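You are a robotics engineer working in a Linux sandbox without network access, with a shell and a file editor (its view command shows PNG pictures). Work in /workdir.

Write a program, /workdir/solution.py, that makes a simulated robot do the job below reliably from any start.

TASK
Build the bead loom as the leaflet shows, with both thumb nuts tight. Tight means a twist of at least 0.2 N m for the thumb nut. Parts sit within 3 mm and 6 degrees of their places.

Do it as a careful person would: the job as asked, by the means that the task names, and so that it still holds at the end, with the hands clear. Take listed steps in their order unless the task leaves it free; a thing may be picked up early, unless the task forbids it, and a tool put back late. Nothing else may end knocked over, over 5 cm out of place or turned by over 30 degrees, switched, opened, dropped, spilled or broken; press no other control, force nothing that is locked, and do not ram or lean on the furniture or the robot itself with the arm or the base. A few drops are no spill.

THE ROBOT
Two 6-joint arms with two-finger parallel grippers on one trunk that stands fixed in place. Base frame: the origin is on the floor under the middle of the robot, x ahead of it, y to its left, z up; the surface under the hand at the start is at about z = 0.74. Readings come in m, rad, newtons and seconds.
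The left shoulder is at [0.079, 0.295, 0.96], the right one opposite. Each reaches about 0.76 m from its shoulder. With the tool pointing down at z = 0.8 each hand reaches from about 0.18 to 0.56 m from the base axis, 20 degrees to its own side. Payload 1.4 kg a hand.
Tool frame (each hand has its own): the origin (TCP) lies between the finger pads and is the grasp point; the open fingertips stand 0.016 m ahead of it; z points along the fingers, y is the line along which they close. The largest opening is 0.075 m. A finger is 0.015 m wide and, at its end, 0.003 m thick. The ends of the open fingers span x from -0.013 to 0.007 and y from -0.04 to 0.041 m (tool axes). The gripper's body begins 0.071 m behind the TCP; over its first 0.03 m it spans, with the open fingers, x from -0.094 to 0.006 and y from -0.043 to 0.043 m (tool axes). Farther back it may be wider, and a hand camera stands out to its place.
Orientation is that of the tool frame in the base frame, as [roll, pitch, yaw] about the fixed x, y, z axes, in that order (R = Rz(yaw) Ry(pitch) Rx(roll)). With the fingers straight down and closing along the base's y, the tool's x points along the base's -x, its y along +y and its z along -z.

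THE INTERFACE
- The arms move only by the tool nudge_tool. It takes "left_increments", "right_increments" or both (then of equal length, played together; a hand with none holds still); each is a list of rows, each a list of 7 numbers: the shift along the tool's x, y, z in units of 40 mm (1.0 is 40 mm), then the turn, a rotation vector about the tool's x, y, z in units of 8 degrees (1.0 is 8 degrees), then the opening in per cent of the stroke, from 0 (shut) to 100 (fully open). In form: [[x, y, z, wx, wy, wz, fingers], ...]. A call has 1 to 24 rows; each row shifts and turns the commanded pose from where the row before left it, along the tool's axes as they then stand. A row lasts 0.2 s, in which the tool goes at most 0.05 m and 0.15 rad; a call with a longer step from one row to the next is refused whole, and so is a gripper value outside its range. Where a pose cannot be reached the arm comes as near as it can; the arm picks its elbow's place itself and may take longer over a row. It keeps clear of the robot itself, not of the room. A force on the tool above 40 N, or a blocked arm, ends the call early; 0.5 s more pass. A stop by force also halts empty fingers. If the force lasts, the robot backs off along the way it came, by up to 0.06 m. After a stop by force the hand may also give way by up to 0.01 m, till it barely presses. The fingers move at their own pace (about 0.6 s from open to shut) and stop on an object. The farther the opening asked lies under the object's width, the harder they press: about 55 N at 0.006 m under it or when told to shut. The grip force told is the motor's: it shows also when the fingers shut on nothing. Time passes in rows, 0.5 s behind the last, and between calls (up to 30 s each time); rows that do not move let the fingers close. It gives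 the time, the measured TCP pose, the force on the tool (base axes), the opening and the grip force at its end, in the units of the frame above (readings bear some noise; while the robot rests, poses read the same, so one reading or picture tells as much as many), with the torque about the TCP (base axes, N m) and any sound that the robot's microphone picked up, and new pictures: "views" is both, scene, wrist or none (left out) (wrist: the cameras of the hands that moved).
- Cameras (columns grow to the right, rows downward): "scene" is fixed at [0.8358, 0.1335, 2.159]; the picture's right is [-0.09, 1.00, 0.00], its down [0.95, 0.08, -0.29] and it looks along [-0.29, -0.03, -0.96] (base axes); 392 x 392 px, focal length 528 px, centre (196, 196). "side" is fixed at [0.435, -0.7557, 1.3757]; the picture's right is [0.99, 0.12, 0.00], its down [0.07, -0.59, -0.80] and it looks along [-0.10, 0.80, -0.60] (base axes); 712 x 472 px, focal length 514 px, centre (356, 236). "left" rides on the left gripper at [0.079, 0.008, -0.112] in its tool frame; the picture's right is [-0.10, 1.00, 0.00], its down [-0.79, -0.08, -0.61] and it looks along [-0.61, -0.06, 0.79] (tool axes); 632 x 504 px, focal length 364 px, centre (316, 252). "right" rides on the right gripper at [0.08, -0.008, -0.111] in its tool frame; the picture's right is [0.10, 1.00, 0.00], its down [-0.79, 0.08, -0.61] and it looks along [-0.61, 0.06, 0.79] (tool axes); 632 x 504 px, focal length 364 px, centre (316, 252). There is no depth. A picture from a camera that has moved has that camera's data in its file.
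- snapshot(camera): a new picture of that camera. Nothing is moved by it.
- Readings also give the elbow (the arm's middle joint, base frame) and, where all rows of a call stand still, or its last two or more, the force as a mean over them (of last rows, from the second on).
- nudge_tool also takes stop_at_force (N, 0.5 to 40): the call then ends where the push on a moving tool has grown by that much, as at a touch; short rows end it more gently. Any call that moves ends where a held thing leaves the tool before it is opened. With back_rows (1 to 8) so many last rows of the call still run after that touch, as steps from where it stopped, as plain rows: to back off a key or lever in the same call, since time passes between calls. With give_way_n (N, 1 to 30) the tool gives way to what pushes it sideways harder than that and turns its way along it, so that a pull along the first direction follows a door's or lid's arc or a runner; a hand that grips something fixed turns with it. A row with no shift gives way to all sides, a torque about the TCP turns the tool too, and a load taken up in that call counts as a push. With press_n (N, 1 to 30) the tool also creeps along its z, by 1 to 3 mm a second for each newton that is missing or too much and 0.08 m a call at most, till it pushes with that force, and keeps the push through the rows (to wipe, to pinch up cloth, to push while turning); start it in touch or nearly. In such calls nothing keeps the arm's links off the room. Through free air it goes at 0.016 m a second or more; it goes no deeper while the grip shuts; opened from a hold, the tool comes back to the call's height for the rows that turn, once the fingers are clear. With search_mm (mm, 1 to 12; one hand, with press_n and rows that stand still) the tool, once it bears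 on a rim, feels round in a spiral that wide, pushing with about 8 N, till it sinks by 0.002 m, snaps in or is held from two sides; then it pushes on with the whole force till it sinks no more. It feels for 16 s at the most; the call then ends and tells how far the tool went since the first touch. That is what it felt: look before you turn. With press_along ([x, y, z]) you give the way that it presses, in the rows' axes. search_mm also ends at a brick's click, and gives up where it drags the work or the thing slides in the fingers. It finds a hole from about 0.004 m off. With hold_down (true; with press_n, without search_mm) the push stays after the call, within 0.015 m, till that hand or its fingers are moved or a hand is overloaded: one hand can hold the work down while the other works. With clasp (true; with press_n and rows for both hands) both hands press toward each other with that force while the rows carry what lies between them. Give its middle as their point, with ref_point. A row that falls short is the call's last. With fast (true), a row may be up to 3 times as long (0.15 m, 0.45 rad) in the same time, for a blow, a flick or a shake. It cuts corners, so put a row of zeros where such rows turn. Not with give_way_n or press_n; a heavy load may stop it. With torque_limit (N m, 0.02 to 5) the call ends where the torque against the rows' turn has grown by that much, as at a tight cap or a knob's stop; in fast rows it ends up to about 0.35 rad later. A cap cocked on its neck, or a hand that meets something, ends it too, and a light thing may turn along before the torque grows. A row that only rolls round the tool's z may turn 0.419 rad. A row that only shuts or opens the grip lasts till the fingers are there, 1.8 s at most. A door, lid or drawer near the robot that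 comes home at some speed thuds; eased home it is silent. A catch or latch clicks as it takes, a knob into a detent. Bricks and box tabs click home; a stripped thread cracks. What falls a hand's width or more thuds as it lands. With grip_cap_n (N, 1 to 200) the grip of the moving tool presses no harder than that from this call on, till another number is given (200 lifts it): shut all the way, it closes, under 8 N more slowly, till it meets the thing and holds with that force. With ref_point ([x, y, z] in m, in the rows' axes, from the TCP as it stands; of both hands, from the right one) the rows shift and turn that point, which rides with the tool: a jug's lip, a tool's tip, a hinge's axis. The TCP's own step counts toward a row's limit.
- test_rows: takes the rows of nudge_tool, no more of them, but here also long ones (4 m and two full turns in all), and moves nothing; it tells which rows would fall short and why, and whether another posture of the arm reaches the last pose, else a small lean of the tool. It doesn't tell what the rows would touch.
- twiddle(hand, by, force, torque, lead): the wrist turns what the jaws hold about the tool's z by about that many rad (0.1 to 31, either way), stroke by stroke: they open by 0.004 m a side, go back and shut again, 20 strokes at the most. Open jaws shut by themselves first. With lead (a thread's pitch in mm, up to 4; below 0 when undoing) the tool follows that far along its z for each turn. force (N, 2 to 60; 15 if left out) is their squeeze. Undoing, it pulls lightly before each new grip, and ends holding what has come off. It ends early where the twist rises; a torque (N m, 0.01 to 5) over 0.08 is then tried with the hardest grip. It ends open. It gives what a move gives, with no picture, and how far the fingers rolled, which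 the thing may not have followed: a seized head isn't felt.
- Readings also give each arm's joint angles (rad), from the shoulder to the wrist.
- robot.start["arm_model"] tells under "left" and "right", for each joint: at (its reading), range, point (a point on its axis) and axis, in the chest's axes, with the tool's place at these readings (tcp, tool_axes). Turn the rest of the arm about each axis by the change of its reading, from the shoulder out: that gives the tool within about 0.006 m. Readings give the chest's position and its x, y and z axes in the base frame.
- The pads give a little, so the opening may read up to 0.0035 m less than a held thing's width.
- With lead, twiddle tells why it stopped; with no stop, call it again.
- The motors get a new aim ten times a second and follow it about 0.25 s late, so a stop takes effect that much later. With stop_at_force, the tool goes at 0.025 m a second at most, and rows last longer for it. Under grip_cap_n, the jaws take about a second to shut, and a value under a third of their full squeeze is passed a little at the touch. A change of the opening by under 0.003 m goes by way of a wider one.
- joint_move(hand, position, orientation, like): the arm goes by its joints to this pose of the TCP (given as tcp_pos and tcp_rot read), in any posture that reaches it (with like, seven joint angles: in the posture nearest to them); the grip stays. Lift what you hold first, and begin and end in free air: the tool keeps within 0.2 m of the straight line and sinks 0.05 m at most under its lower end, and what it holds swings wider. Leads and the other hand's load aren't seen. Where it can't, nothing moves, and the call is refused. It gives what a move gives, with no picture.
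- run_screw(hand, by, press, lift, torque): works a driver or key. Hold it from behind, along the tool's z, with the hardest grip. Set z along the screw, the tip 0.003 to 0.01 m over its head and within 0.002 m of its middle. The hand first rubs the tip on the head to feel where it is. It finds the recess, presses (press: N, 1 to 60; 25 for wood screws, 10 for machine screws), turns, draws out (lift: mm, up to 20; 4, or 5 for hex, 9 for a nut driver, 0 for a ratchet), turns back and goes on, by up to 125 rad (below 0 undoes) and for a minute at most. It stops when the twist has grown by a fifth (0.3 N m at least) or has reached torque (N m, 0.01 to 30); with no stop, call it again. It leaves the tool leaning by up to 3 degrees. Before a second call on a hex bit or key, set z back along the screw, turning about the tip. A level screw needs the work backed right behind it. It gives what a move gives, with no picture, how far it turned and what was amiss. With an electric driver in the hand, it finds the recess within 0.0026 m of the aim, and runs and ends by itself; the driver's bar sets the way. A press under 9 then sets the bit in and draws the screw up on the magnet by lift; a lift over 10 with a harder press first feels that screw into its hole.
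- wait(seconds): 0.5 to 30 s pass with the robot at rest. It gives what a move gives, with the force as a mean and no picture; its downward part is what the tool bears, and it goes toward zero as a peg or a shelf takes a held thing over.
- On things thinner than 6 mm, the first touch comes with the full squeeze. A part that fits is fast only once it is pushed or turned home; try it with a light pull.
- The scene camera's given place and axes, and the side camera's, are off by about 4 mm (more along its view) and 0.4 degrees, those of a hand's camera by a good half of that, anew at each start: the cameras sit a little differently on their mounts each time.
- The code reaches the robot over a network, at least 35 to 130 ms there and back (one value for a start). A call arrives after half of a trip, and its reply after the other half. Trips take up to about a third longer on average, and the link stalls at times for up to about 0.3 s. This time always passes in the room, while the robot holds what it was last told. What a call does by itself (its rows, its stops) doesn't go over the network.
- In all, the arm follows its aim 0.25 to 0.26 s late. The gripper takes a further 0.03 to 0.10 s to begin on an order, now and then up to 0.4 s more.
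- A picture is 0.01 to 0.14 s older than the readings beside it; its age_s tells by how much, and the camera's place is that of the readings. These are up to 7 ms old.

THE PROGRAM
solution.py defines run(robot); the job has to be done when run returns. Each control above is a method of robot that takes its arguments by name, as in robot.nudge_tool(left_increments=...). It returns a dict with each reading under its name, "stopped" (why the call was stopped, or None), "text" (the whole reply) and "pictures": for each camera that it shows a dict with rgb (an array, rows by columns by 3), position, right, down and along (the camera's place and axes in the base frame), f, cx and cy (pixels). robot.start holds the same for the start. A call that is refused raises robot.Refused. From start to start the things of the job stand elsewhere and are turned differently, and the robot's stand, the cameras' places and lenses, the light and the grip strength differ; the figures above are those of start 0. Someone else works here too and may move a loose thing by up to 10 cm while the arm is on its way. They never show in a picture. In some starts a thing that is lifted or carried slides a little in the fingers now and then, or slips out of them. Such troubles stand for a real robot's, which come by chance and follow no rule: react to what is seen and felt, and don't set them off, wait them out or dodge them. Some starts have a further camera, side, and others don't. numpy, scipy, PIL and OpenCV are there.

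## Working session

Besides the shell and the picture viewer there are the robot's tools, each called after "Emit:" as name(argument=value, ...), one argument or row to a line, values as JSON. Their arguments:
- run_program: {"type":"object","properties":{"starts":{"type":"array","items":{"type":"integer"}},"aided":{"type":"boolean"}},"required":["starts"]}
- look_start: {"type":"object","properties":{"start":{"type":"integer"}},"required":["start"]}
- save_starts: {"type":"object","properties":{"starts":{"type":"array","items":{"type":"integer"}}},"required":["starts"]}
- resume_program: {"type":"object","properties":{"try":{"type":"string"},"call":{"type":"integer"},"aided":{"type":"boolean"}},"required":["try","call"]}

Start 0 reads:
clock: 0.0
left_tcp_pos: [0.331, 0.2151, 0.9834]
left_tcp_rot: [-3.138, 0.005, 3.133]
left_wrist_force: [-0.1, 1.0, -0.5]
left_wrist_torque: [0.02, -0.02, 0.03]
left_width: 0.0751
left_gripper_force: 0.1
left_joint angles: [0.264, 0.201, 0.0, 1.588, 1.346, 1.569, 0.255]
left_elbow: [0.1293, 0.2804, 1.2186]
right_tcp_pos: [0.2715, -0.019, 0.9601]
right_tcp_rot: [3.137, 0.007, -3.128]
right_wrist_force: [-0.4, -0.9, -0.4]
right_wrist_torque: [0.04, 0.0, 0.0]
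right_width: 0.075
right_gripper_force: 0.1
right_joint angles: [0.834, 0.414, 0.0, 1.401, 1.318, 1.573, 0.82]
right_elbow: [0.1505, -0.2054, 1.2019]
chest position: [-0.0001, -0.0001, 0.96]
chest axes: [[1.0, 0.0, 0.0], [0.0, 1.0, 0.0], [0.0, 0.0, 1.0]]
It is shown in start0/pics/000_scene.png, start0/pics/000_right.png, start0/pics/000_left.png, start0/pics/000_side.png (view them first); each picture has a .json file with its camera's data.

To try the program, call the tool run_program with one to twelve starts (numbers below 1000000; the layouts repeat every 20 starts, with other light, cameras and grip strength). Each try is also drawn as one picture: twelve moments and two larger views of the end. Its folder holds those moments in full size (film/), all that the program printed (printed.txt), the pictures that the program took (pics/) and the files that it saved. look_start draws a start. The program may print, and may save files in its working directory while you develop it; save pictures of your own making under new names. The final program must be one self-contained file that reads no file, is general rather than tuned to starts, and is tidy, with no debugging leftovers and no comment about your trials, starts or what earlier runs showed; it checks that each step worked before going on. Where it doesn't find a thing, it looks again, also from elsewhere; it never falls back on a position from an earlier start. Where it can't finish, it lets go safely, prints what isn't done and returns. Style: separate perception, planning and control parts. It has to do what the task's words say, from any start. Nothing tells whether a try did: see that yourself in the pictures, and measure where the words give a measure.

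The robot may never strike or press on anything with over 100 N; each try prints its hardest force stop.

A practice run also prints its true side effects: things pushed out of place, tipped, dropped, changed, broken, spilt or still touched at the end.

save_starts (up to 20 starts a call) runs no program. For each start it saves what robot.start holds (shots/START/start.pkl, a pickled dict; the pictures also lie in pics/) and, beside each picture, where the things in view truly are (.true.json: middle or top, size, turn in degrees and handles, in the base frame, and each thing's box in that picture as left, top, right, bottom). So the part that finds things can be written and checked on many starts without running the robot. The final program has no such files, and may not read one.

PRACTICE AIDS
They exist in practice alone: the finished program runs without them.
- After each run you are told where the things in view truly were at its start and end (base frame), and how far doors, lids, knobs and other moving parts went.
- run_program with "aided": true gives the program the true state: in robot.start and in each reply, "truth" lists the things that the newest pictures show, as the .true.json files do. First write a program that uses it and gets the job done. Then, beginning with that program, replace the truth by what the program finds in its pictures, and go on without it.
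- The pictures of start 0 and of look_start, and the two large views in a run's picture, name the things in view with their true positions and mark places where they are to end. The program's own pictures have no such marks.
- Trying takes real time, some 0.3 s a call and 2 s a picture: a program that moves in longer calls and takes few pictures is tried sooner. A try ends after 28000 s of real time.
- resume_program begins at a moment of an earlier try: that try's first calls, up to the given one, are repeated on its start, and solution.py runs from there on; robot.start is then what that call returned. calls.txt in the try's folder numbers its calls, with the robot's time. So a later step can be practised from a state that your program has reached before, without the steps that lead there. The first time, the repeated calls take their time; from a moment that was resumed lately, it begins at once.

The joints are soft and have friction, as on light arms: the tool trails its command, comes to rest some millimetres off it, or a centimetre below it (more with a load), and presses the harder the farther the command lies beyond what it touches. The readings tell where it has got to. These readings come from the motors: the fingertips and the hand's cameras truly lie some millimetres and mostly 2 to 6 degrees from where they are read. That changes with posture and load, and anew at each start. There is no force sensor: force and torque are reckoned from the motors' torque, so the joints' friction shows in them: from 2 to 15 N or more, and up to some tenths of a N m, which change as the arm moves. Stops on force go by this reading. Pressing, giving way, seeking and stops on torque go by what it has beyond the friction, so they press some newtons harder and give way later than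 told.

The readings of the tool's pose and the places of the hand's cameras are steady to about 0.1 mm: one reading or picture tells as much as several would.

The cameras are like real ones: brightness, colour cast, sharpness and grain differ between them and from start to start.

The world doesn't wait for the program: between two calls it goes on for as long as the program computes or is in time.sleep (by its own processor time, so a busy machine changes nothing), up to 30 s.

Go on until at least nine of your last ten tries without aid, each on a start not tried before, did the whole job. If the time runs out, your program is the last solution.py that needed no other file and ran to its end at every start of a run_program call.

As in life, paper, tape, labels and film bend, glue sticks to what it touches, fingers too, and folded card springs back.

```bash
cd /workdir; ls -laR . | head -50; nproc; free -g; python3 -c "import sys; print(sys.version)"; pip list 2>/dev/null
```

```text
.:
total 16
drwxr-xr-x  4 agent agent 4096 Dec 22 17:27 .
drwxr-xr-x 22 root  root  4096 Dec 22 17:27 ..
drwxr-xr-x  2 agent agent 4096 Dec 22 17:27 pics
drwxr-xr-x  3 agent agent 4096 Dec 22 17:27 start0

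./pics:
total 8
drwxr-xr-x 2 agent agent 4096 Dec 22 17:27 .
drwxr-xr-x 4 agent agent 4096 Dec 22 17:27 ..

./start0:
total 12
drwxr-xr-x 3 agent agent 4096 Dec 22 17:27 .
drwxr-xr-x 4 agent agent 4096 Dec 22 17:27 ..
drwxr-xr-x 2 agent agent 4096 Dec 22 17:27 pics

./start0/pics:
total 1552
drwxr-xr-x 2 agent agent   4096 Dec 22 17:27 .
drwxr-xr-x 3 agent agent   4096 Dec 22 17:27 ..
-rw-r--r-- 1 agent agent    196 Jan  1  1970 000_left.json
-rw-r--r-- 1 agent agent 409037 Jan  1  1970 000_left.png
-rw-r--r-- 1 agent agent    196 Jan  1  1970 000_right.json
-rw-r--r-- 1 agent agent 414776 Jan  1  1970 000_right.png
-rw-r--r-- 1 agent agent    196 Jan  1  1970 000_scene.json
-rw-r--r-- 1 agent agent 253611 Jan  1  1970 000_scene.png
-rw-r--r-- 1 agent agent    197 Jan  1  1970 000_side.json
-rw-r--r-- 1 agent agent 481620 Jan  1  1970 000_side.png
2
               total        used        free      shared  buff/cache   available
Mem:               3           0           3           0           0           3
Swap:              0           0           0
3.13.15 (main, Aug  5 2026, 12:25:43) [GCC 15.3.0]
```

View /workdir/start0/pics/000_scene.png

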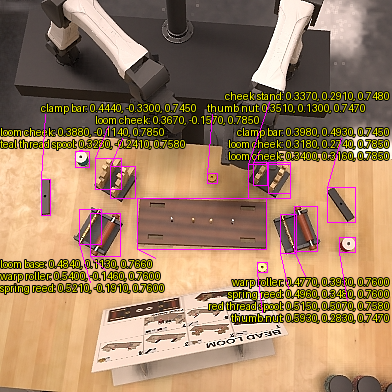

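View /workdir/start0/pics/000_right.png

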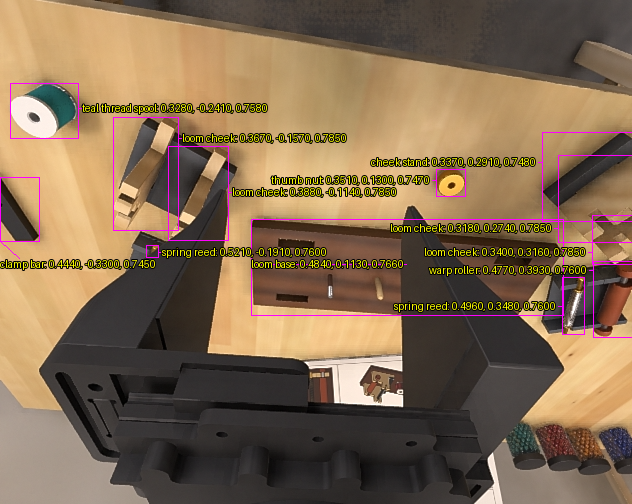

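View /workdir/start0/pics/000_left.png

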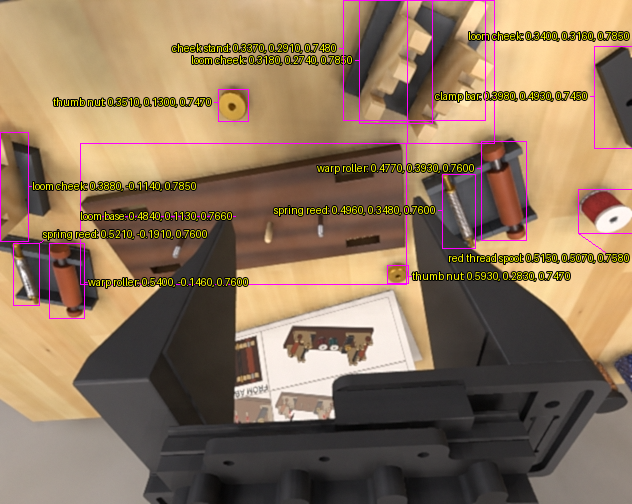

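View /workdir/start0/pics/000_side.png

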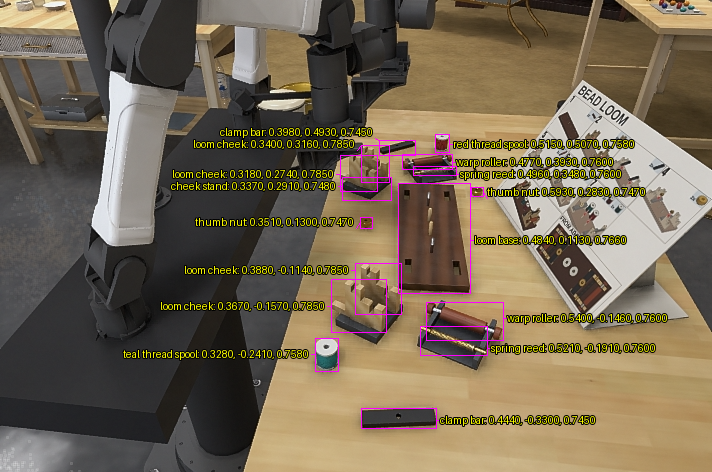

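Emit:
save_starts(
  starts=[0,1,2,3,4,5,6,7,8,9,10,11,12,13,14,15,16,17,18,19],
)

```text
shots/0: start.pkl, pics/000_scene.true.json, pics/000_right.true.json, pics/000_left.true.json, pics/000_side.true.json
shots/1: start.pkl, pics/000_scene.true.json, pics/000_right.true.json, pics/000_left.true.json, pics/000_side.true.json
shots/2: start.pkl, pics/000_scene.true.json, pics/000_right.true.json, pics/000_left.true.json, pics/000_side.true.json
shots/3: start.pkl, pics/000_scene.true.json, pics/000_right.true.json, pics/000_left.true.json, pics/000_side.true.json
shots/4: start.pkl, pics/000_scene.true.json, pics/000_right.true.json, pics/000_left.true.json, pics/000_side.true.json
shots/5: start.pkl, pics/000_scene.true.json, pics/000_right.true.json, pics/000_left.true.json, pics/000_side.true.json
shots/6: start.pkl, pics/000_scene.true.json, pics/000_right.true.json, pics/000_left.true.json, pics/000_side.true.json
shots/7: start.pkl, pics/000_scene.true.json, pics/000_right.true.json, pics/000_left.true.json, pics/000_side.true.json
shots/8: start.pkl, pics/000_scene.true.json, pics/000_right.true.json, pics/000_left.true.json, pics/000_side.true.json
shots/9: start.pkl, pics/000_scene.true.json, pics/000_right.true.json, pics/000_left.true.json, pics/000_side.true.json
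shots/10: start.pkl, pics/000_scene.true.json, pics/000_right.true.json, pics/000_left.true.json, pics/000_side.true.json
shots/11: start.pkl, pics/000_scene.true.json, pics/000_right.true.json, pics/000_left.true.json, pics/000_side.true.json
shots/12: start.pkl, pics/000_scene.true.json, pics/000_right.true.json, pics/000_left.true.json, pics/000_side.true.json
shots/13: start.pkl, pics/000_scene.true.json, pics/000_right.true.json, pics/000_left.true.json, pics/000_side.true.json
shots/14: start.pkl, pics/000_scene.true.json, pics/000_right.true.json, pics/000_left.true.json, pics/000_side.true.json
shots/15: start.pkl, pics/000_scene.true.json, pics/000_right.true.json, pics/000_left.true.json, pics/000_side.true.json
shots/16: start.pkl, pics/000_scene.true.json, pics/000_right.true.json, pics/000_left.true.json, pics/000_side.true.json
shots/17: start.pkl, pics/000_scene.true.json, pics/000_right.true.json, pics/000_left.true.json, pics/000_side.true.json
shots/18: start.pkl, pics/000_scene.true.json, pics/000_right.true.json, pics/000_left.true.json, pics/000_side.true.json
shots/19: start.pkl, pics/000_scene.true.json, pics/000_right.true.json, pics/000_left.true.json, pics/000_side.true.json
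```

```bash
cd /workdir; cat start0/pics/*.json; python3 -c "
import numpy, scipy, PIL, cv2
print(numpy.__version__, scipy.__version__, PIL.__version__, cv2.__version__)"; python3 -c "help('modules')" 2>/dev/null | head -120; which gcc g++ cc
```

```text
{"position": [0.251, 0.2237, 1.0946], "right": [0.1061, 0.9944, -0.0009], "down": [0.7832, -0.083, 0.6161], "along": [0.6127, -0.066, -0.7876], "f": 364.0, "cx": 316.0, "cy": 252.0, "age_s": 0.05}{"position": [0.1914, -0.0279, 1.07], "right": [-0.1118, 0.9937, 0.0058], "down": [0.782, 0.0843, 0.6175], "along": [0.6132, 0.0736, -0.7865], "f": 364.0, "cx": 316.0, "cy": 252.0, "age_s": 0.024}{"position": [0.8358, 0.1335, 2.159], "right": [-0.0865, 0.9963, 0.0], "down": [0.953, 0.0827, -0.2916], "along": [-0.2905, -0.0252, -0.9565], "f": 528.1, "cx": 196.0, "cy": 196.0, "age_s": 0.074}{"position": [0.435, -0.7557, 1.3757], "right": [0.9929, 0.1187, 0.0], "down": [0.0708, -0.5927, -0.8023], "along": [-0.0952, 0.7966, -0.5969], "f": 514.2, "cx": 356.0, "cy": 236.0, "age_s": 0.112}2.3.5 1.16.1 12.3.0 4.12.0

Please wait a moment while I gather a list of all available modules...

OpenGL              _stat               fcntl               readline
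PIL                 _statistics         filecmp             reprlib
__future__          _string             fileinput           resource
__hello__           _strptime           fnmatch             rlcompleter
__phello__          _struct             fractions           robot_link
_abc                _suggestions        fsspec              runpy
_aix_support        _symtable           ftplib              sched
_android_support    _sysconfig          functools           scipy
_apple_support      _sysconfigdata__linux_x86_64-linux-gnu gc                  secrets
_ast                _testbuffer         genericpath         select
_asyncio            _testcapi           getopt              selectors
_bisect             _testclinic         getpass             shelve
_blake2             _testclinic_limited gettext             shlex
_bz2                _testexternalinspection glfw                shutil
_codecs             _testimportmultiple glob                signal
_codecs_cn          _testinternalcapi   graphlib            site
_codecs_hk          _testlimitedcapi    grp                 smtplib
_codecs_iso2022     _testmultiphase     gzip                socket
_codecs_jp          _testsinglephase    hashlib             socketserver
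_codecs_kr          _thread             heapq               sqlite3
_codecs_tw          _threading_local    hmac                sre_compile
_collections        _tokenize           html                sre_constants
_collections_abc    _tracemalloc        http                sre_parse
_colorize           _typing             idlelib             ssl
_compat_pickle      _uuid               imaplib             stat
_compression        _warnings           importlib           statistics
_contextvars        _weakref            importlib_resources string
_csv                _weakrefset         inspect             stringprep
_ctypes             _xxtestfuzz         io                  struct
_ctypes_test        _zoneinfo           ipaddress           subprocess
_curses             abc                 itertools           symtable
_curses_panel       absl                json                sys
_datetime           antigravity         keyword             sysconfig
_dbm                argparse            linecache           syslog
_decimal            array               locale              tabnanny
_elementtree        ast                 logging             tarfile
_functools          asyncio             lzma                tempfile
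_gdbm               atexit              mailbox             termios
_hashlib            base64              marshal             test
_heapq              bdb                 math                textwrap
_imp                binascii            mimetypes           this
_interpchannels     bisect              mmap                threading
_interpqueues       builtins            modulefinder        time
_interpreters       bz2                 mujoco              timeit
_io                 cProfile            multiprocessing     tkinter
_ios_support        calendar            netrc               token
_json               cmath               ntpath              tokenize
_locale             cmd                 nturl2path          tomllib
_lsprof             code                numbers             trace
_lzma               codecs              numpy               traceback
_markupbase         codeop              opcode              tracemalloc
_md5                collections         operator            tty
_multibytecodec     colorsys            optparse            turtle
_multiprocessing    compileall          os                  turtledemo
_opcode             concurrent          pathlib             types
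_opcode_metadata    configparser        pdb                 typing
_operator           contextlib          pickle              typing_extensions
_osx_support        contextvars         pickletools         unicodedata
_pickle             copy                pkgutil             unittest
_posixshmem         copyreg             platform            urllib
_posixsubprocess    csv                 plistlib            uuid
_py_abc             ctypes              poplib              venv
_pydatetime         curses              posix               warnings
_pydecimal          cv2                 posixpath           wave
_pyio               dataclasses         pprint              weakref
_pylong             datetime            profile             webbrowser
_pyrepl             dbm                 pstats              wsgiref
_queue              decimal             pty                 xml
_random             difflib             pwd                 xmlrpc
_sha1               dis                 py_compile          xxlimited
_sha2               doctest             pyclbr              xxlimited_35
_sha3               email               pydoc               xxsubtype
_signal             encodings           pydoc_data          zipapp
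_sitebuiltins       ensurepip           pyexpat             zipfile
_socket             enum                queue               zipimport
_sqlite3            errno               quopri              zipp
_sre                etils               random              zlib
_ssl                faulthandler        re                  zoneinfo

Enter any module name to get more help.  Or, type "modules spam" to search
for modules whose name or summary contain the string "spam".
which: no gcc in (/usr/local/sbin:/usr/local/bin:/usr/sbin:/usr/bin:/sbin:/bin)
which: no g++ in (/usr/local/sbin:/usr/local/bin:/usr/sbin:/usr/bin:/sbin:/bin)
which: no cc in (/usr/local/sbin:/usr/local/bin:/usr/sbin:/usr/bin:/sbin:/bin)
```

```bash
cd /workdir; ls -R shots/0 shots/1; for c in scene side left right; do echo $c; cat shots/0/pics/000_$c.true.json; echo; done; python3 -c "
import pickle
s=pickle.load(open('shots/0/start.pkl','rb'))
for k,v in s.items():
    if k=='pictures':
        for c,p in v.items(): print(c,{a:(b if a!='rgb' else b.shape) for a,b in p.items()})
    else: print(k,':',v)
"
```

```text
shots/0:
pics
start.pkl

shots/0/pics:
000_left.json
000_left.png
000_left.true.json
000_right.json
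000_right.png
000_right.true.json
000_scene.json
000_scene.png
000_scene.true.json
000_side.json
000_side.png
000_side.true.json

shots/1:
pics
start.pkl

shots/1/pics:
000_left.json
000_left.png
000_left.true.json
000_right.json
000_right.png
000_right.true.json
000_scene.json
000_scene.png
000_scene.true.json
000_side.json
000_side.png
000_side.true.json
scene
{"time_s": 0.0, "things": [{"name": "loom base", "centre": [0.484, 0.113, 0.766], "size": [0.35, 0.128, 0.052], "yaw": -87.0, "tilt": 0, "foot_top_z": [0.74, 0.792], "box": [137, 198, 266, 249]}, {"name": "loom cheek", "centre": [0.34, 0.316, 0.785], "size": [0.098, 0.012, 0.085], "yaw": -28.0, "tilt": 0, "foot_top_z": [0.743, 0.828], "box": [268, 162, 290, 193]}, {"name": "loom cheek", "centre": [0.318, 0.274, 0.785], "size": [0.098, 0.012, 0.085], "yaw": -28.0, "tilt": 0, "foot_top_z": [0.743, 0.828], "box": [253, 162, 267, 185]}, {"name": "warp roller", "centre": [0.477, 0.393, 0.76], "size": [0.022, 0.125, 0.022], "yaw": -68.0, "tilt": 9, "foot_top_z": [0.747, 0.773], "box": [294, 206, 317, 251]}, {"name": "spring reed", "centre": [0.496, 0.348, 0.76], "size": [0.012, 0.11, 0.012], "yaw": -67.0, "tilt": 24, "foot_top_z": [0.752, 0.768], "box": [280, 214, 296, 253]}, {"name": "clamp bar", "centre": [0.398, 0.493, 0.745], "size": [0.022, 0.102, 0.01], "yaw": -55.0, "tilt": 0, "foot_top_z": [0.74, 0.75], "box": [327, 187, 355, 222]}, {"name": "teal thread spool", "centre": [0.328, -0.241, 0.758], "size": [0.034, 0.034, 0.036], "yaw": -130.0, "tilt": 0, "foot_top_z": [0.74, 0.776], "box": [75, 151, 89, 167]}, {"name": "loom cheek", "centre": [0.388, -0.114, 0.785], "size": [0.098, 0.012, 0.085], "yaw": -26.0, "tilt": 0, "foot_top_z": [0.743, 0.828], "box": [110, 166, 135, 198]}, {"name": "loom cheek", "centre": [0.367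, -0.157, 0.785], "size": [0.098, 0.012, 0.085], "yaw": -26.0, "tilt": 0, "foot_top_z": [0.743, 0.828], "box": [95, 158, 121, 189]}, {"name": "warp roller", "centre": [0.54, -0.146, 0.76], "size": [0.022, 0.125, 0.022], "yaw": -113.0, "tilt": 9, "foot_top_z": [0.747, 0.773], "box": [90, 213, 120, 256]}, {"name": "spring reed", "centre": [0.521, -0.191, 0.76], "size": [0.012, 0.11, 0.012], "yaw": -113.0, "tilt": 24, "foot_top_z": [0.752, 0.768], "box": [79, 209, 101, 244]}, {"name": "clamp bar", "centre": [0.444, -0.33, 0.745], "size": [0.022, 0.102, 0.01], "yaw": 99.0, "tilt": 0, "foot_top_z": [0.74, 0.75], "box": [41, 179, 50, 215]}, {"name": "red thread spool", "centre": [0.515, 0.507, 0.758], "size": [0.034, 0.034, 0.036], "yaw": 176.0, "tilt": 0, "foot_top_z": [0.74, 0.776], "box": [339, 237, 355, 252]}, {"name": "thumb nut", "centre": [0.593, 0.283, 0.747], "size": [0.026, 0.026, 0.014], "yaw": -158.0, "tilt": 0, "foot_top_z": [0.74, 0.754], "box": [257, 262, 267, 272]}, {"name": "thumb nut", "centre": [0.351, 0.13, 0.747], "size": [0.026, 0.026, 0.014], "yaw": -156.0, "tilt": 0, "foot_top_z": [0.74, 0.754], "box": [207, 173, 217, 183]}, {"name": "cheek stand", "centre": [0.337, 0.291, 0.748], "size": [0.08, 0.09, 0.016], "yaw": -28.0, "tilt": 0, "foot_top_z": [0.74, 0.756], "box": [248, 164, 290, 198]}]}
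side
{"time_s": 0.0, "things": [{"name": "loom base", "centre": [0.484, 0.113, 0.766], "size": [0.35, 0.128, 0.052], "yaw": -87.0, "tilt": 0, "foot_top_z": [0.74, 0.792], "box": [398, 183, 470, 293]}, {"name": "loom cheek", "centre": [0.34, 0.316, 0.785], "size": [0.098, 0.012, 0.085], "yaw": -28.0, "tilt": 0, "foot_top_z": [0.743, 0.828], "box": [361, 145, 389, 182]}, {"name": "loom cheek", "centre": [0.318, 0.274, 0.785], "size": [0.098, 0.012, 0.085], "yaw": -28.0, "tilt": 0, "foot_top_z": [0.743, 0.828], "box": [340, 155, 377, 191]}, {"name": "warp roller", "centre": [0.477, 0.393, 0.76], "size": [0.022, 0.125, 0.022], "yaw": -68.0, "tilt": 9, "foot_top_z": [0.747, 0.773], "box": [402, 154, 452, 169]}, {"name": "spring reed", "centre": [0.496, 0.348, 0.76], "size": [0.012, 0.11, 0.012], "yaw": -67.0, "tilt": 24, "foot_top_z": [0.752, 0.768], "box": [413, 166, 456, 175]}, {"name": "clamp bar", "centre": [0.398, 0.493, 0.745], "size": [0.022, 0.102, 0.01], "yaw": -55.0, "tilt": 0, "foot_top_z": [0.74, 0.75], "box": [379, 140, 415, 155]}, {"name": "teal thread spool", "centre": [0.328, -0.241, 0.758], "size": [0.034, 0.034, 0.036], "yaw": -130.0, "tilt": 0, "foot_top_z": [0.74, 0.776], "box": [315, 338, 338, 371]}, {"name": "loom cheek", "centre": [0.388, -0.114, 0.785], "size": [0.098, 0.012, 0.085], "yaw": -26.0, "tilt": 0, "foot_top_z": [0.743, 0.828], "box": [355, 263, 401, 314]}, {"name": "loom cheek", "centre": [0.367, -0.157, 0.785], "size": [0.098, 0.012, 0.085], "yaw": -26.0, "tilt": 0, "foot_top_z": [0.743, 0.828], "box": [331, 279, 386, 332]}, {"name": "warp roller", "centre": [0.54, -0.146, 0.76], "size": [0.022, 0.125, 0.022], "yaw": -113.0, "tilt": 9, "foot_top_z": [0.747, 0.773], "box": [426, 302, 503, 340]}, {"name": "spring reed", "centre": [0.521, -0.191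, 0.76], "size": [0.012, 0.11, 0.012], "yaw": -113.0, "tilt": 24, "foot_top_z": [0.752, 0.768], "box": [420, 326, 487, 355]}, {"name": "clamp bar", "centre": [0.444, -0.33, 0.745], "size": [0.022, 0.102, 0.01], "yaw": 99.0, "tilt": 0, "foot_top_z": [0.74, 0.75], "box": [361, 408, 436, 428]}, {"name": "red thread spool", "centre": [0.515, 0.507, 0.758], "size": [0.034, 0.034, 0.036], "yaw": 176.0, "tilt": 0, "foot_top_z": [0.74, 0.776], "box": [435, 134, 449, 152]}, {"name": "thumb nut", "centre": [0.593, 0.283, 0.747], "size": [0.026, 0.026, 0.014], "yaw": -158.0, "tilt": 0, "foot_top_z": [0.74, 0.754], "box": [471, 187, 483, 196]}, {"name": "thumb nut", "centre": [0.351, 0.13, 0.747], "size": [0.026, 0.026, 0.014], "yaw": -156.0, "tilt": 0, "foot_top_z": [0.74, 0.754], "box": [360, 217, 372, 228]}, {"name": "cheek stand", "centre": [0.337, 0.291, 0.748], "size": [0.08, 0.09, 0.016], "yaw": -28.0, "tilt": 0, "foot_top_z": [0.74, 0.756], "box": [342, 177, 391, 200]}]}
left
{"time_s": 0.0, "things": [{"name": "loom base", "centre": [0.484, 0.113, 0.766], "size": [0.35, 0.128, 0.052], "yaw": -87.0, "tilt": 0, "foot_top_z": [0.74, 0.792], "box": [80, 143, 406, 284]}, {"name": "loom cheek", "centre": [0.34, 0.316, 0.785], "size": [0.098, 0.012, 0.085], "yaw": -28.0, "tilt": 0, "foot_top_z": [0.743, 0.828], "box": [407, 0, 494, 143]}, {"name": "loom cheek", "centre": [0.318, 0.274, 0.785], "size": [0.098, 0.012, 0.085], "yaw": -28.0, "tilt": 0, "foot_top_z": [0.743, 0.828], "box": [359, 0, 432, 123]}, {"name": "warp roller", "centre": [0.477, 0.393, 0.76], "size": [0.022, 0.125, 0.022], "yaw": -68.0, "tilt": 9, "foot_top_z": [0.747, 0.773], "box": [481, 141, 526, 240]}, {"name": "spring reed", "centre": [0.496, 0.348, 0.76], "size": [0.012, 0.11, 0.012], "yaw": -67.0, "tilt":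 24, "foot_top_z": [0.752, 0.768], "box": [442, 174, 475, 248]}, {"name": "clamp bar", "centre": [0.398, 0.493, 0.745], "size": [0.022, 0.102, 0.01], "yaw": -55.0, "tilt": 0, "foot_top_z": [0.74, 0.75], "box": [594, 46, 632, 148]}, {"name": "teal thread spool", "centre": [0.328, -0.241, 0.758], "size": [0.034, 0.034, 0.036], "yaw": -130.0, "tilt": 0, "foot_top_z": [0.74, 0.776]}, {"name": "loom cheek", "centre": [0.388, -0.114, 0.785], "size": [0.098, 0.012, 0.085], "yaw": -26.0, "tilt": 0, "foot_top_z": [0.743, 0.828], "box": [0, 132, 28, 241]}, {"name": "loom cheek", "centre": [0.367, -0.157, 0.785], "size": [0.098, 0.012, 0.085], "yaw": -26.0, "tilt": 0, "foot_top_z": [0.743, 0.828]}, {"name": "warp roller", "centre": [0.54, -0.146, 0.76], "size": [0.022, 0.125, 0.022], "yaw": -113.0, "tilt": 9, "foot_top_z": [0.747, 0.773], "box": [49, 243, 84, 318]}, {"name": "spring reed", "centre": [0.521, -0.191, 0.76], "size": [0.012, 0.11, 0.012], "yaw": -113.0, "tilt": 24, "foot_top_z": [0.752, 0.768], "box": [13, 243, 39, 305]}, {"name": "clamp bar", "centre": [0.444, -0.33, 0.745], "size": [0.022, 0.102, 0.01], "yaw": 99.0, "tilt": 0, "foot_top_z": [0.74, 0.75]}, {"name": "red thread spool", "centre": [0.515, 0.507, 0.758], "size": [0.034, 0.034, 0.036], "yaw": 176.0, "tilt": 0, "foot_top_z": [0.74, 0.776], "box": [578, 189, 632, 233]}, {"name": "thumb nut", "centre": [0.593, 0.283, 0.747], "size": [0.026, 0.026, 0.014], "yaw": -158.0, "tilt": 0, "foot_top_z": [0.74, 0.754], "box": [387, 265, 408, 283]}, {"name": "thumb nut", "centre": [0.351, 0.13, 0.747], "size": [0.026, 0.026, 0.014], "yaw": -156.0, "tilt": 0, "foot_top_z": [0.74, 0.754], "box": [218, 89, 248, 121]}, {"name": "cheek stand", "centre": [0.337, 0.291, 0.748], "size": [0.08, 0.09, 0.016], "yaw": -28.0, "tilt":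 0, "foot_top_z": [0.74, 0.756], "box": [343, 0, 485, 120]}]}
right
{"time_s": 0.0, "things": [{"name": "loom base", "centre": [0.484, 0.113, 0.766], "size": [0.35, 0.128, 0.052], "yaw": -87.0, "tilt": 0, "foot_top_z": [0.74, 0.792], "box": [251, 219, 563, 315]}, {"name": "loom cheek", "centre": [0.34, 0.316, 0.785], "size": [0.098, 0.012, 0.085], "yaw": -28.0, "tilt": 0, "foot_top_z": [0.743, 0.828], "box": [592, 215, 632, 264]}, {"name": "loom cheek", "centre": [0.318, 0.274, 0.785], "size": [0.098, 0.012, 0.085], "yaw": -28.0, "tilt": 0, "foot_top_z": [0.743, 0.828], "box": [558, 155, 632, 242]}, {"name": "warp roller", "centre": [0.477, 0.393, 0.76], "size": [0.022, 0.125, 0.022], "yaw": -68.0, "tilt": 9, "foot_top_z": [0.747, 0.773], "box": [593, 261, 632, 337]}, {"name": "spring reed", "centre": [0.496, 0.348, 0.76], "size": [0.012, 0.11, 0.012], "yaw": -67.0, "tilt": 24, "foot_top_z": [0.752, 0.768], "box": [562, 277, 584, 334]}, {"name": "clamp bar", "centre": [0.398, 0.493, 0.745], "size": [0.022, 0.102, 0.01], "yaw": -55.0, "tilt": 0, "foot_top_z": [0.74, 0.75]}, {"name": "teal thread spool", "centre": [0.328, -0.241, 0.758], "size": [0.034, 0.034, 0.036], "yaw": -130.0, "tilt": 0, "foot_top_z": [0.74, 0.776], "box": [10, 83, 78, 138]}, {"name": "loom cheek", "centre": [0.388, -0.114, 0.785], "size": [0.098, 0.012, 0.085], "yaw": -26.0, "tilt": 0, "foot_top_z": [0.743, 0.828], "box": [168, 146, 228, 240]}, {"name": "loom cheek", "centre": [0.367, -0.157, 0.785], "size": [0.098, 0.012, 0.085], "yaw": -26.0, "tilt": 0, "foot_top_z": [0.743, 0.828], "box": [113, 117, 178, 230]}, {"name": "warp roller", "centre": [0.54, -0.146, 0.76], "size": [0.022, 0.125, 0.022], "yaw": -113.0, "tilt": 9, "foot_top_z": [0.747, 0.773]}, {"name": "spring reed", "centre": [0.521, -0.191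, 0.76], "size": [0.012, 0.11, 0.012], "yaw": -113.0, "tilt": 24, "foot_top_z": [0.752, 0.768], "box": [146, 245, 158, 257]}, {"name": "clamp bar", "centre": [0.444, -0.33, 0.745], "size": [0.022, 0.102, 0.01], "yaw": 99.0, "tilt": 0, "foot_top_z": [0.74, 0.75], "box": [0, 177, 39, 241]}, {"name": "red thread spool", "centre": [0.515, 0.507, 0.758], "size": [0.034, 0.034, 0.036], "yaw": 176.0, "tilt": 0, "foot_top_z": [0.74, 0.776]}, {"name": "thumb nut", "centre": [0.593, 0.283, 0.747], "size": [0.026, 0.026, 0.014], "yaw": -158.0, "tilt": 0, "foot_top_z": [0.74, 0.754]}, {"name": "thumb nut", "centre": [0.351, 0.13, 0.747], "size": [0.026, 0.026, 0.014], "yaw": -156.0, "tilt": 0, "foot_top_z": [0.74, 0.754], "box": [436, 169, 465, 196]}, {"name": "cheek stand", "centre": [0.337, 0.291, 0.748], "size": [0.08, 0.09, 0.016], "yaw": -28.0, "tilt": 0, "foot_top_z": [0.74, 0.756], "box": [542, 132, 632, 221]}]}
stopped : None
text : clock: 0.0
left_tcp_pos: [0.331, 0.2151, 0.9834]
left_tcp_rot: [-3.138, 0.005, 3.133]
left_wrist_force: [-0.1, 1.0, -0.5]
left_wrist_torque: [0.02, -0.02, 0.03]
left_width: 0.0751
left_gripper_force: 0.1
left_joint angles: [0.264, 0.201, 0.0, 1.588, 1.346, 1.569, 0.255]
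left_elbow: [0.1293, 0.2804, 1.2186]
right_tcp_pos: [0.2715, -0.019, 0.9601]
right_tcp_rot: [3.137, 0.007, -3.128]
right_wrist_force: [-0.4, -0.9, -0.4]
right_wrist_torque: [0.04, 0.0, 0.0]
right_width: 0.075
right_gripper_force: 0.1
right_joint angles: [0.834, 0.414, 0.0, 1.401, 1.318, 1.573, 0.82]
right_elbow: [0.1505, -0.2054, 1.2019]
chest position: [-0.0001, -0.0001, 0.96]
chest axes: [[1.0, 0.0, 0.0], [0.0, 1.0, 0.0], [0.0, 0.0, 1.0]]
clock : 0.0
left_tcp_pos : [0.331, 0.2151, 0.9834]
left_tcp_rot : [-3.138, 0.005, 3.133]
left_wrist_force : [-0.1, 1.0, -0.5]
left_wrist_torque : [0.02, -0.02, 0.03]
left_width : 0.0751
left_gripper_force : 0.1
left_joint angles : [0.264, 0.201, 0.0, 1.588, 1.346, 1.569, 0.255]
left_elbow : [0.1293, 0.2804, 1.2186]
right_tcp_pos : [0.2715, -0.019, 0.9601]
right_tcp_rot : [3.137, 0.007, -3.128]
right_wrist_force : [-0.4, -0.9, -0.4]
right_wrist_torque : [0.04, 0.0, 0.0]
right_width : 0.075
right_gripper_force : 0.1
right_joint angles : [0.834, 0.414, 0.0, 1.401, 1.318, 1.573, 0.82]
right_elbow : [0.1505, -0.2054, 1.2019]
chest position : [-0.0001, -0.0001, 0.96]
chest axes : [[1.0, 0.0, 0.0], [0.0, 1.0, 0.0], [0.0, 0.0, 1.0]]
scene {'position': array([0.8358, 0.1335, 2.159 ]), 'right': array([-0.0865,  0.9963,  0.    ]), 'down': array([ 0.953 ,  0.0827, -0.2916]), 'along': array([-0.2905, -0.0252, -0.9565]), 'f': 528.1, 'cx': 196.0, 'cy': 196.0, 'age_s': 0.074, 'rgb': (392, 392, 3)}
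right {'position': array([ 0.1914, -0.0279,  1.07  ]), 'right': array([-0.1118,  0.9937,  0.0058]), 'down': array([0.782 , 0.0843, 0.6175]), 'along': array([ 0.6132,  0.0736, -0.7865]), 'f': 364.0, 'cx': 316.0, 'cy': 252.0, 'age_s': 0.024, 'rgb': (504, 632, 3)}
left {'position': array([0.251 , 0.2237, 1.0946]), 'right': array([ 1.061e-01,  9.944e-01, -9.000e-04]), 'down': array([ 0.7832, -0.083 ,  0.6161]), 'along': array([ 0.6127, -0.066 , -0.7876]), 'f': 364.0, 'cx': 316.0, 'cy': 252.0, 'age_s': 0.05, 'rgb': (504, 632, 3)}
side {'position': array([ 0.435 , -0.7557,  1.3757]), 'right': array([0.9929, 0.1187, 0.    ]), 'down': array([ 0.0708, -0.5927, -0.8023]), 'along': array([-0.0952,  0.7966, -0.5969]), 'f': 514.2, 'cx': 356.0, 'cy': 236.0, 'age_s': 0.112, 'rgb': (472, 712, 3)}
arm_model : {'left': {'at': [0.26354, 0.20124, 0.0, 1.5886, 1.34617, 1.56923, 0.25499], 'range': [[-2.58309, 3.01942], [-1.53589, 2.05949], [0.0, 0.0], [0.03491, 3.05433], [-1.53589, 1.53589], [0.03491, 3.10669], [-2.05949, 2.05949]], 'point': [[0.06, 0.3, -0.0409], [0.0793, 0.2948, 0.0], [0.0793, 0.2948, 0.0], [0.1303, 0.281, 0.2587], [0.3737, 0.2153, 0.264], [0.4123, 0.2049, 0.1902], [0.3743, 0.2151, 0.1547]], 'axis': [[0.0, 0.0, -1.0], [0.2606, 0.9655, 0.0], [0.0, 0.0, 0.0], [0.2606, 0.9655, 0.0], [0.2606, 0.9655, 0.0], [0.9654, -0.2606, 0.0055], [-0.005, 0.0029, 1.0]], 'slides': [False, False, False, False, False, False, False], 'tcp': [0.331, 0.2151, 0.0235], 'tool_axes': [[-1.0, 0.0086, -0.005], [0.0086, 1.0, -0.0029], [0.005, -0.0029, -1.0]]}, 'right': {'at': [0.83427, 0.41382, 0.0, 1.4015, 1.31842, 1.57202, 0.82013], 'range': [[-2.58309, 3.01942], [-1.53589, 2.05949], [0.0, 0.0], [0.03491, 3.05433], [-1.53589, 1.53589], [0.03491, 3.10669], [-2.05949, 2.05949]], 'point': [[0.06, -0.3, -0.0409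], [0.0734, -0.2852, 0.0], [0.0734, -0.2852, 0.0], [0.1447, -0.2065, 0.2417], [0.3141, -0.0196, 0.2406], [0.3411, 0.01, 0.1669], [0.3148, -0.0191, 0.1313]], 'axis': [[0.0, 0.0, 1.0], [-0.7409, 0.6717, 0.0], [0.0, 0.0, 0.0], [-0.7409, 0.6717, 0.0], [-0.7409, 0.6717, 0.0], [-0.6716, -0.7408, -0.0078], [0.0061, 0.005, -1.0]], 'slides': [False, False, False, False, False, False, False], 'tcp': [0.2716, -0.019, 0.0], 'tool_axes': [[-0.9999, -0.0142, -0.0062], [-0.0142, 0.9999, 0.0049], [0.0061, 0.005, -1.0]]}}
```

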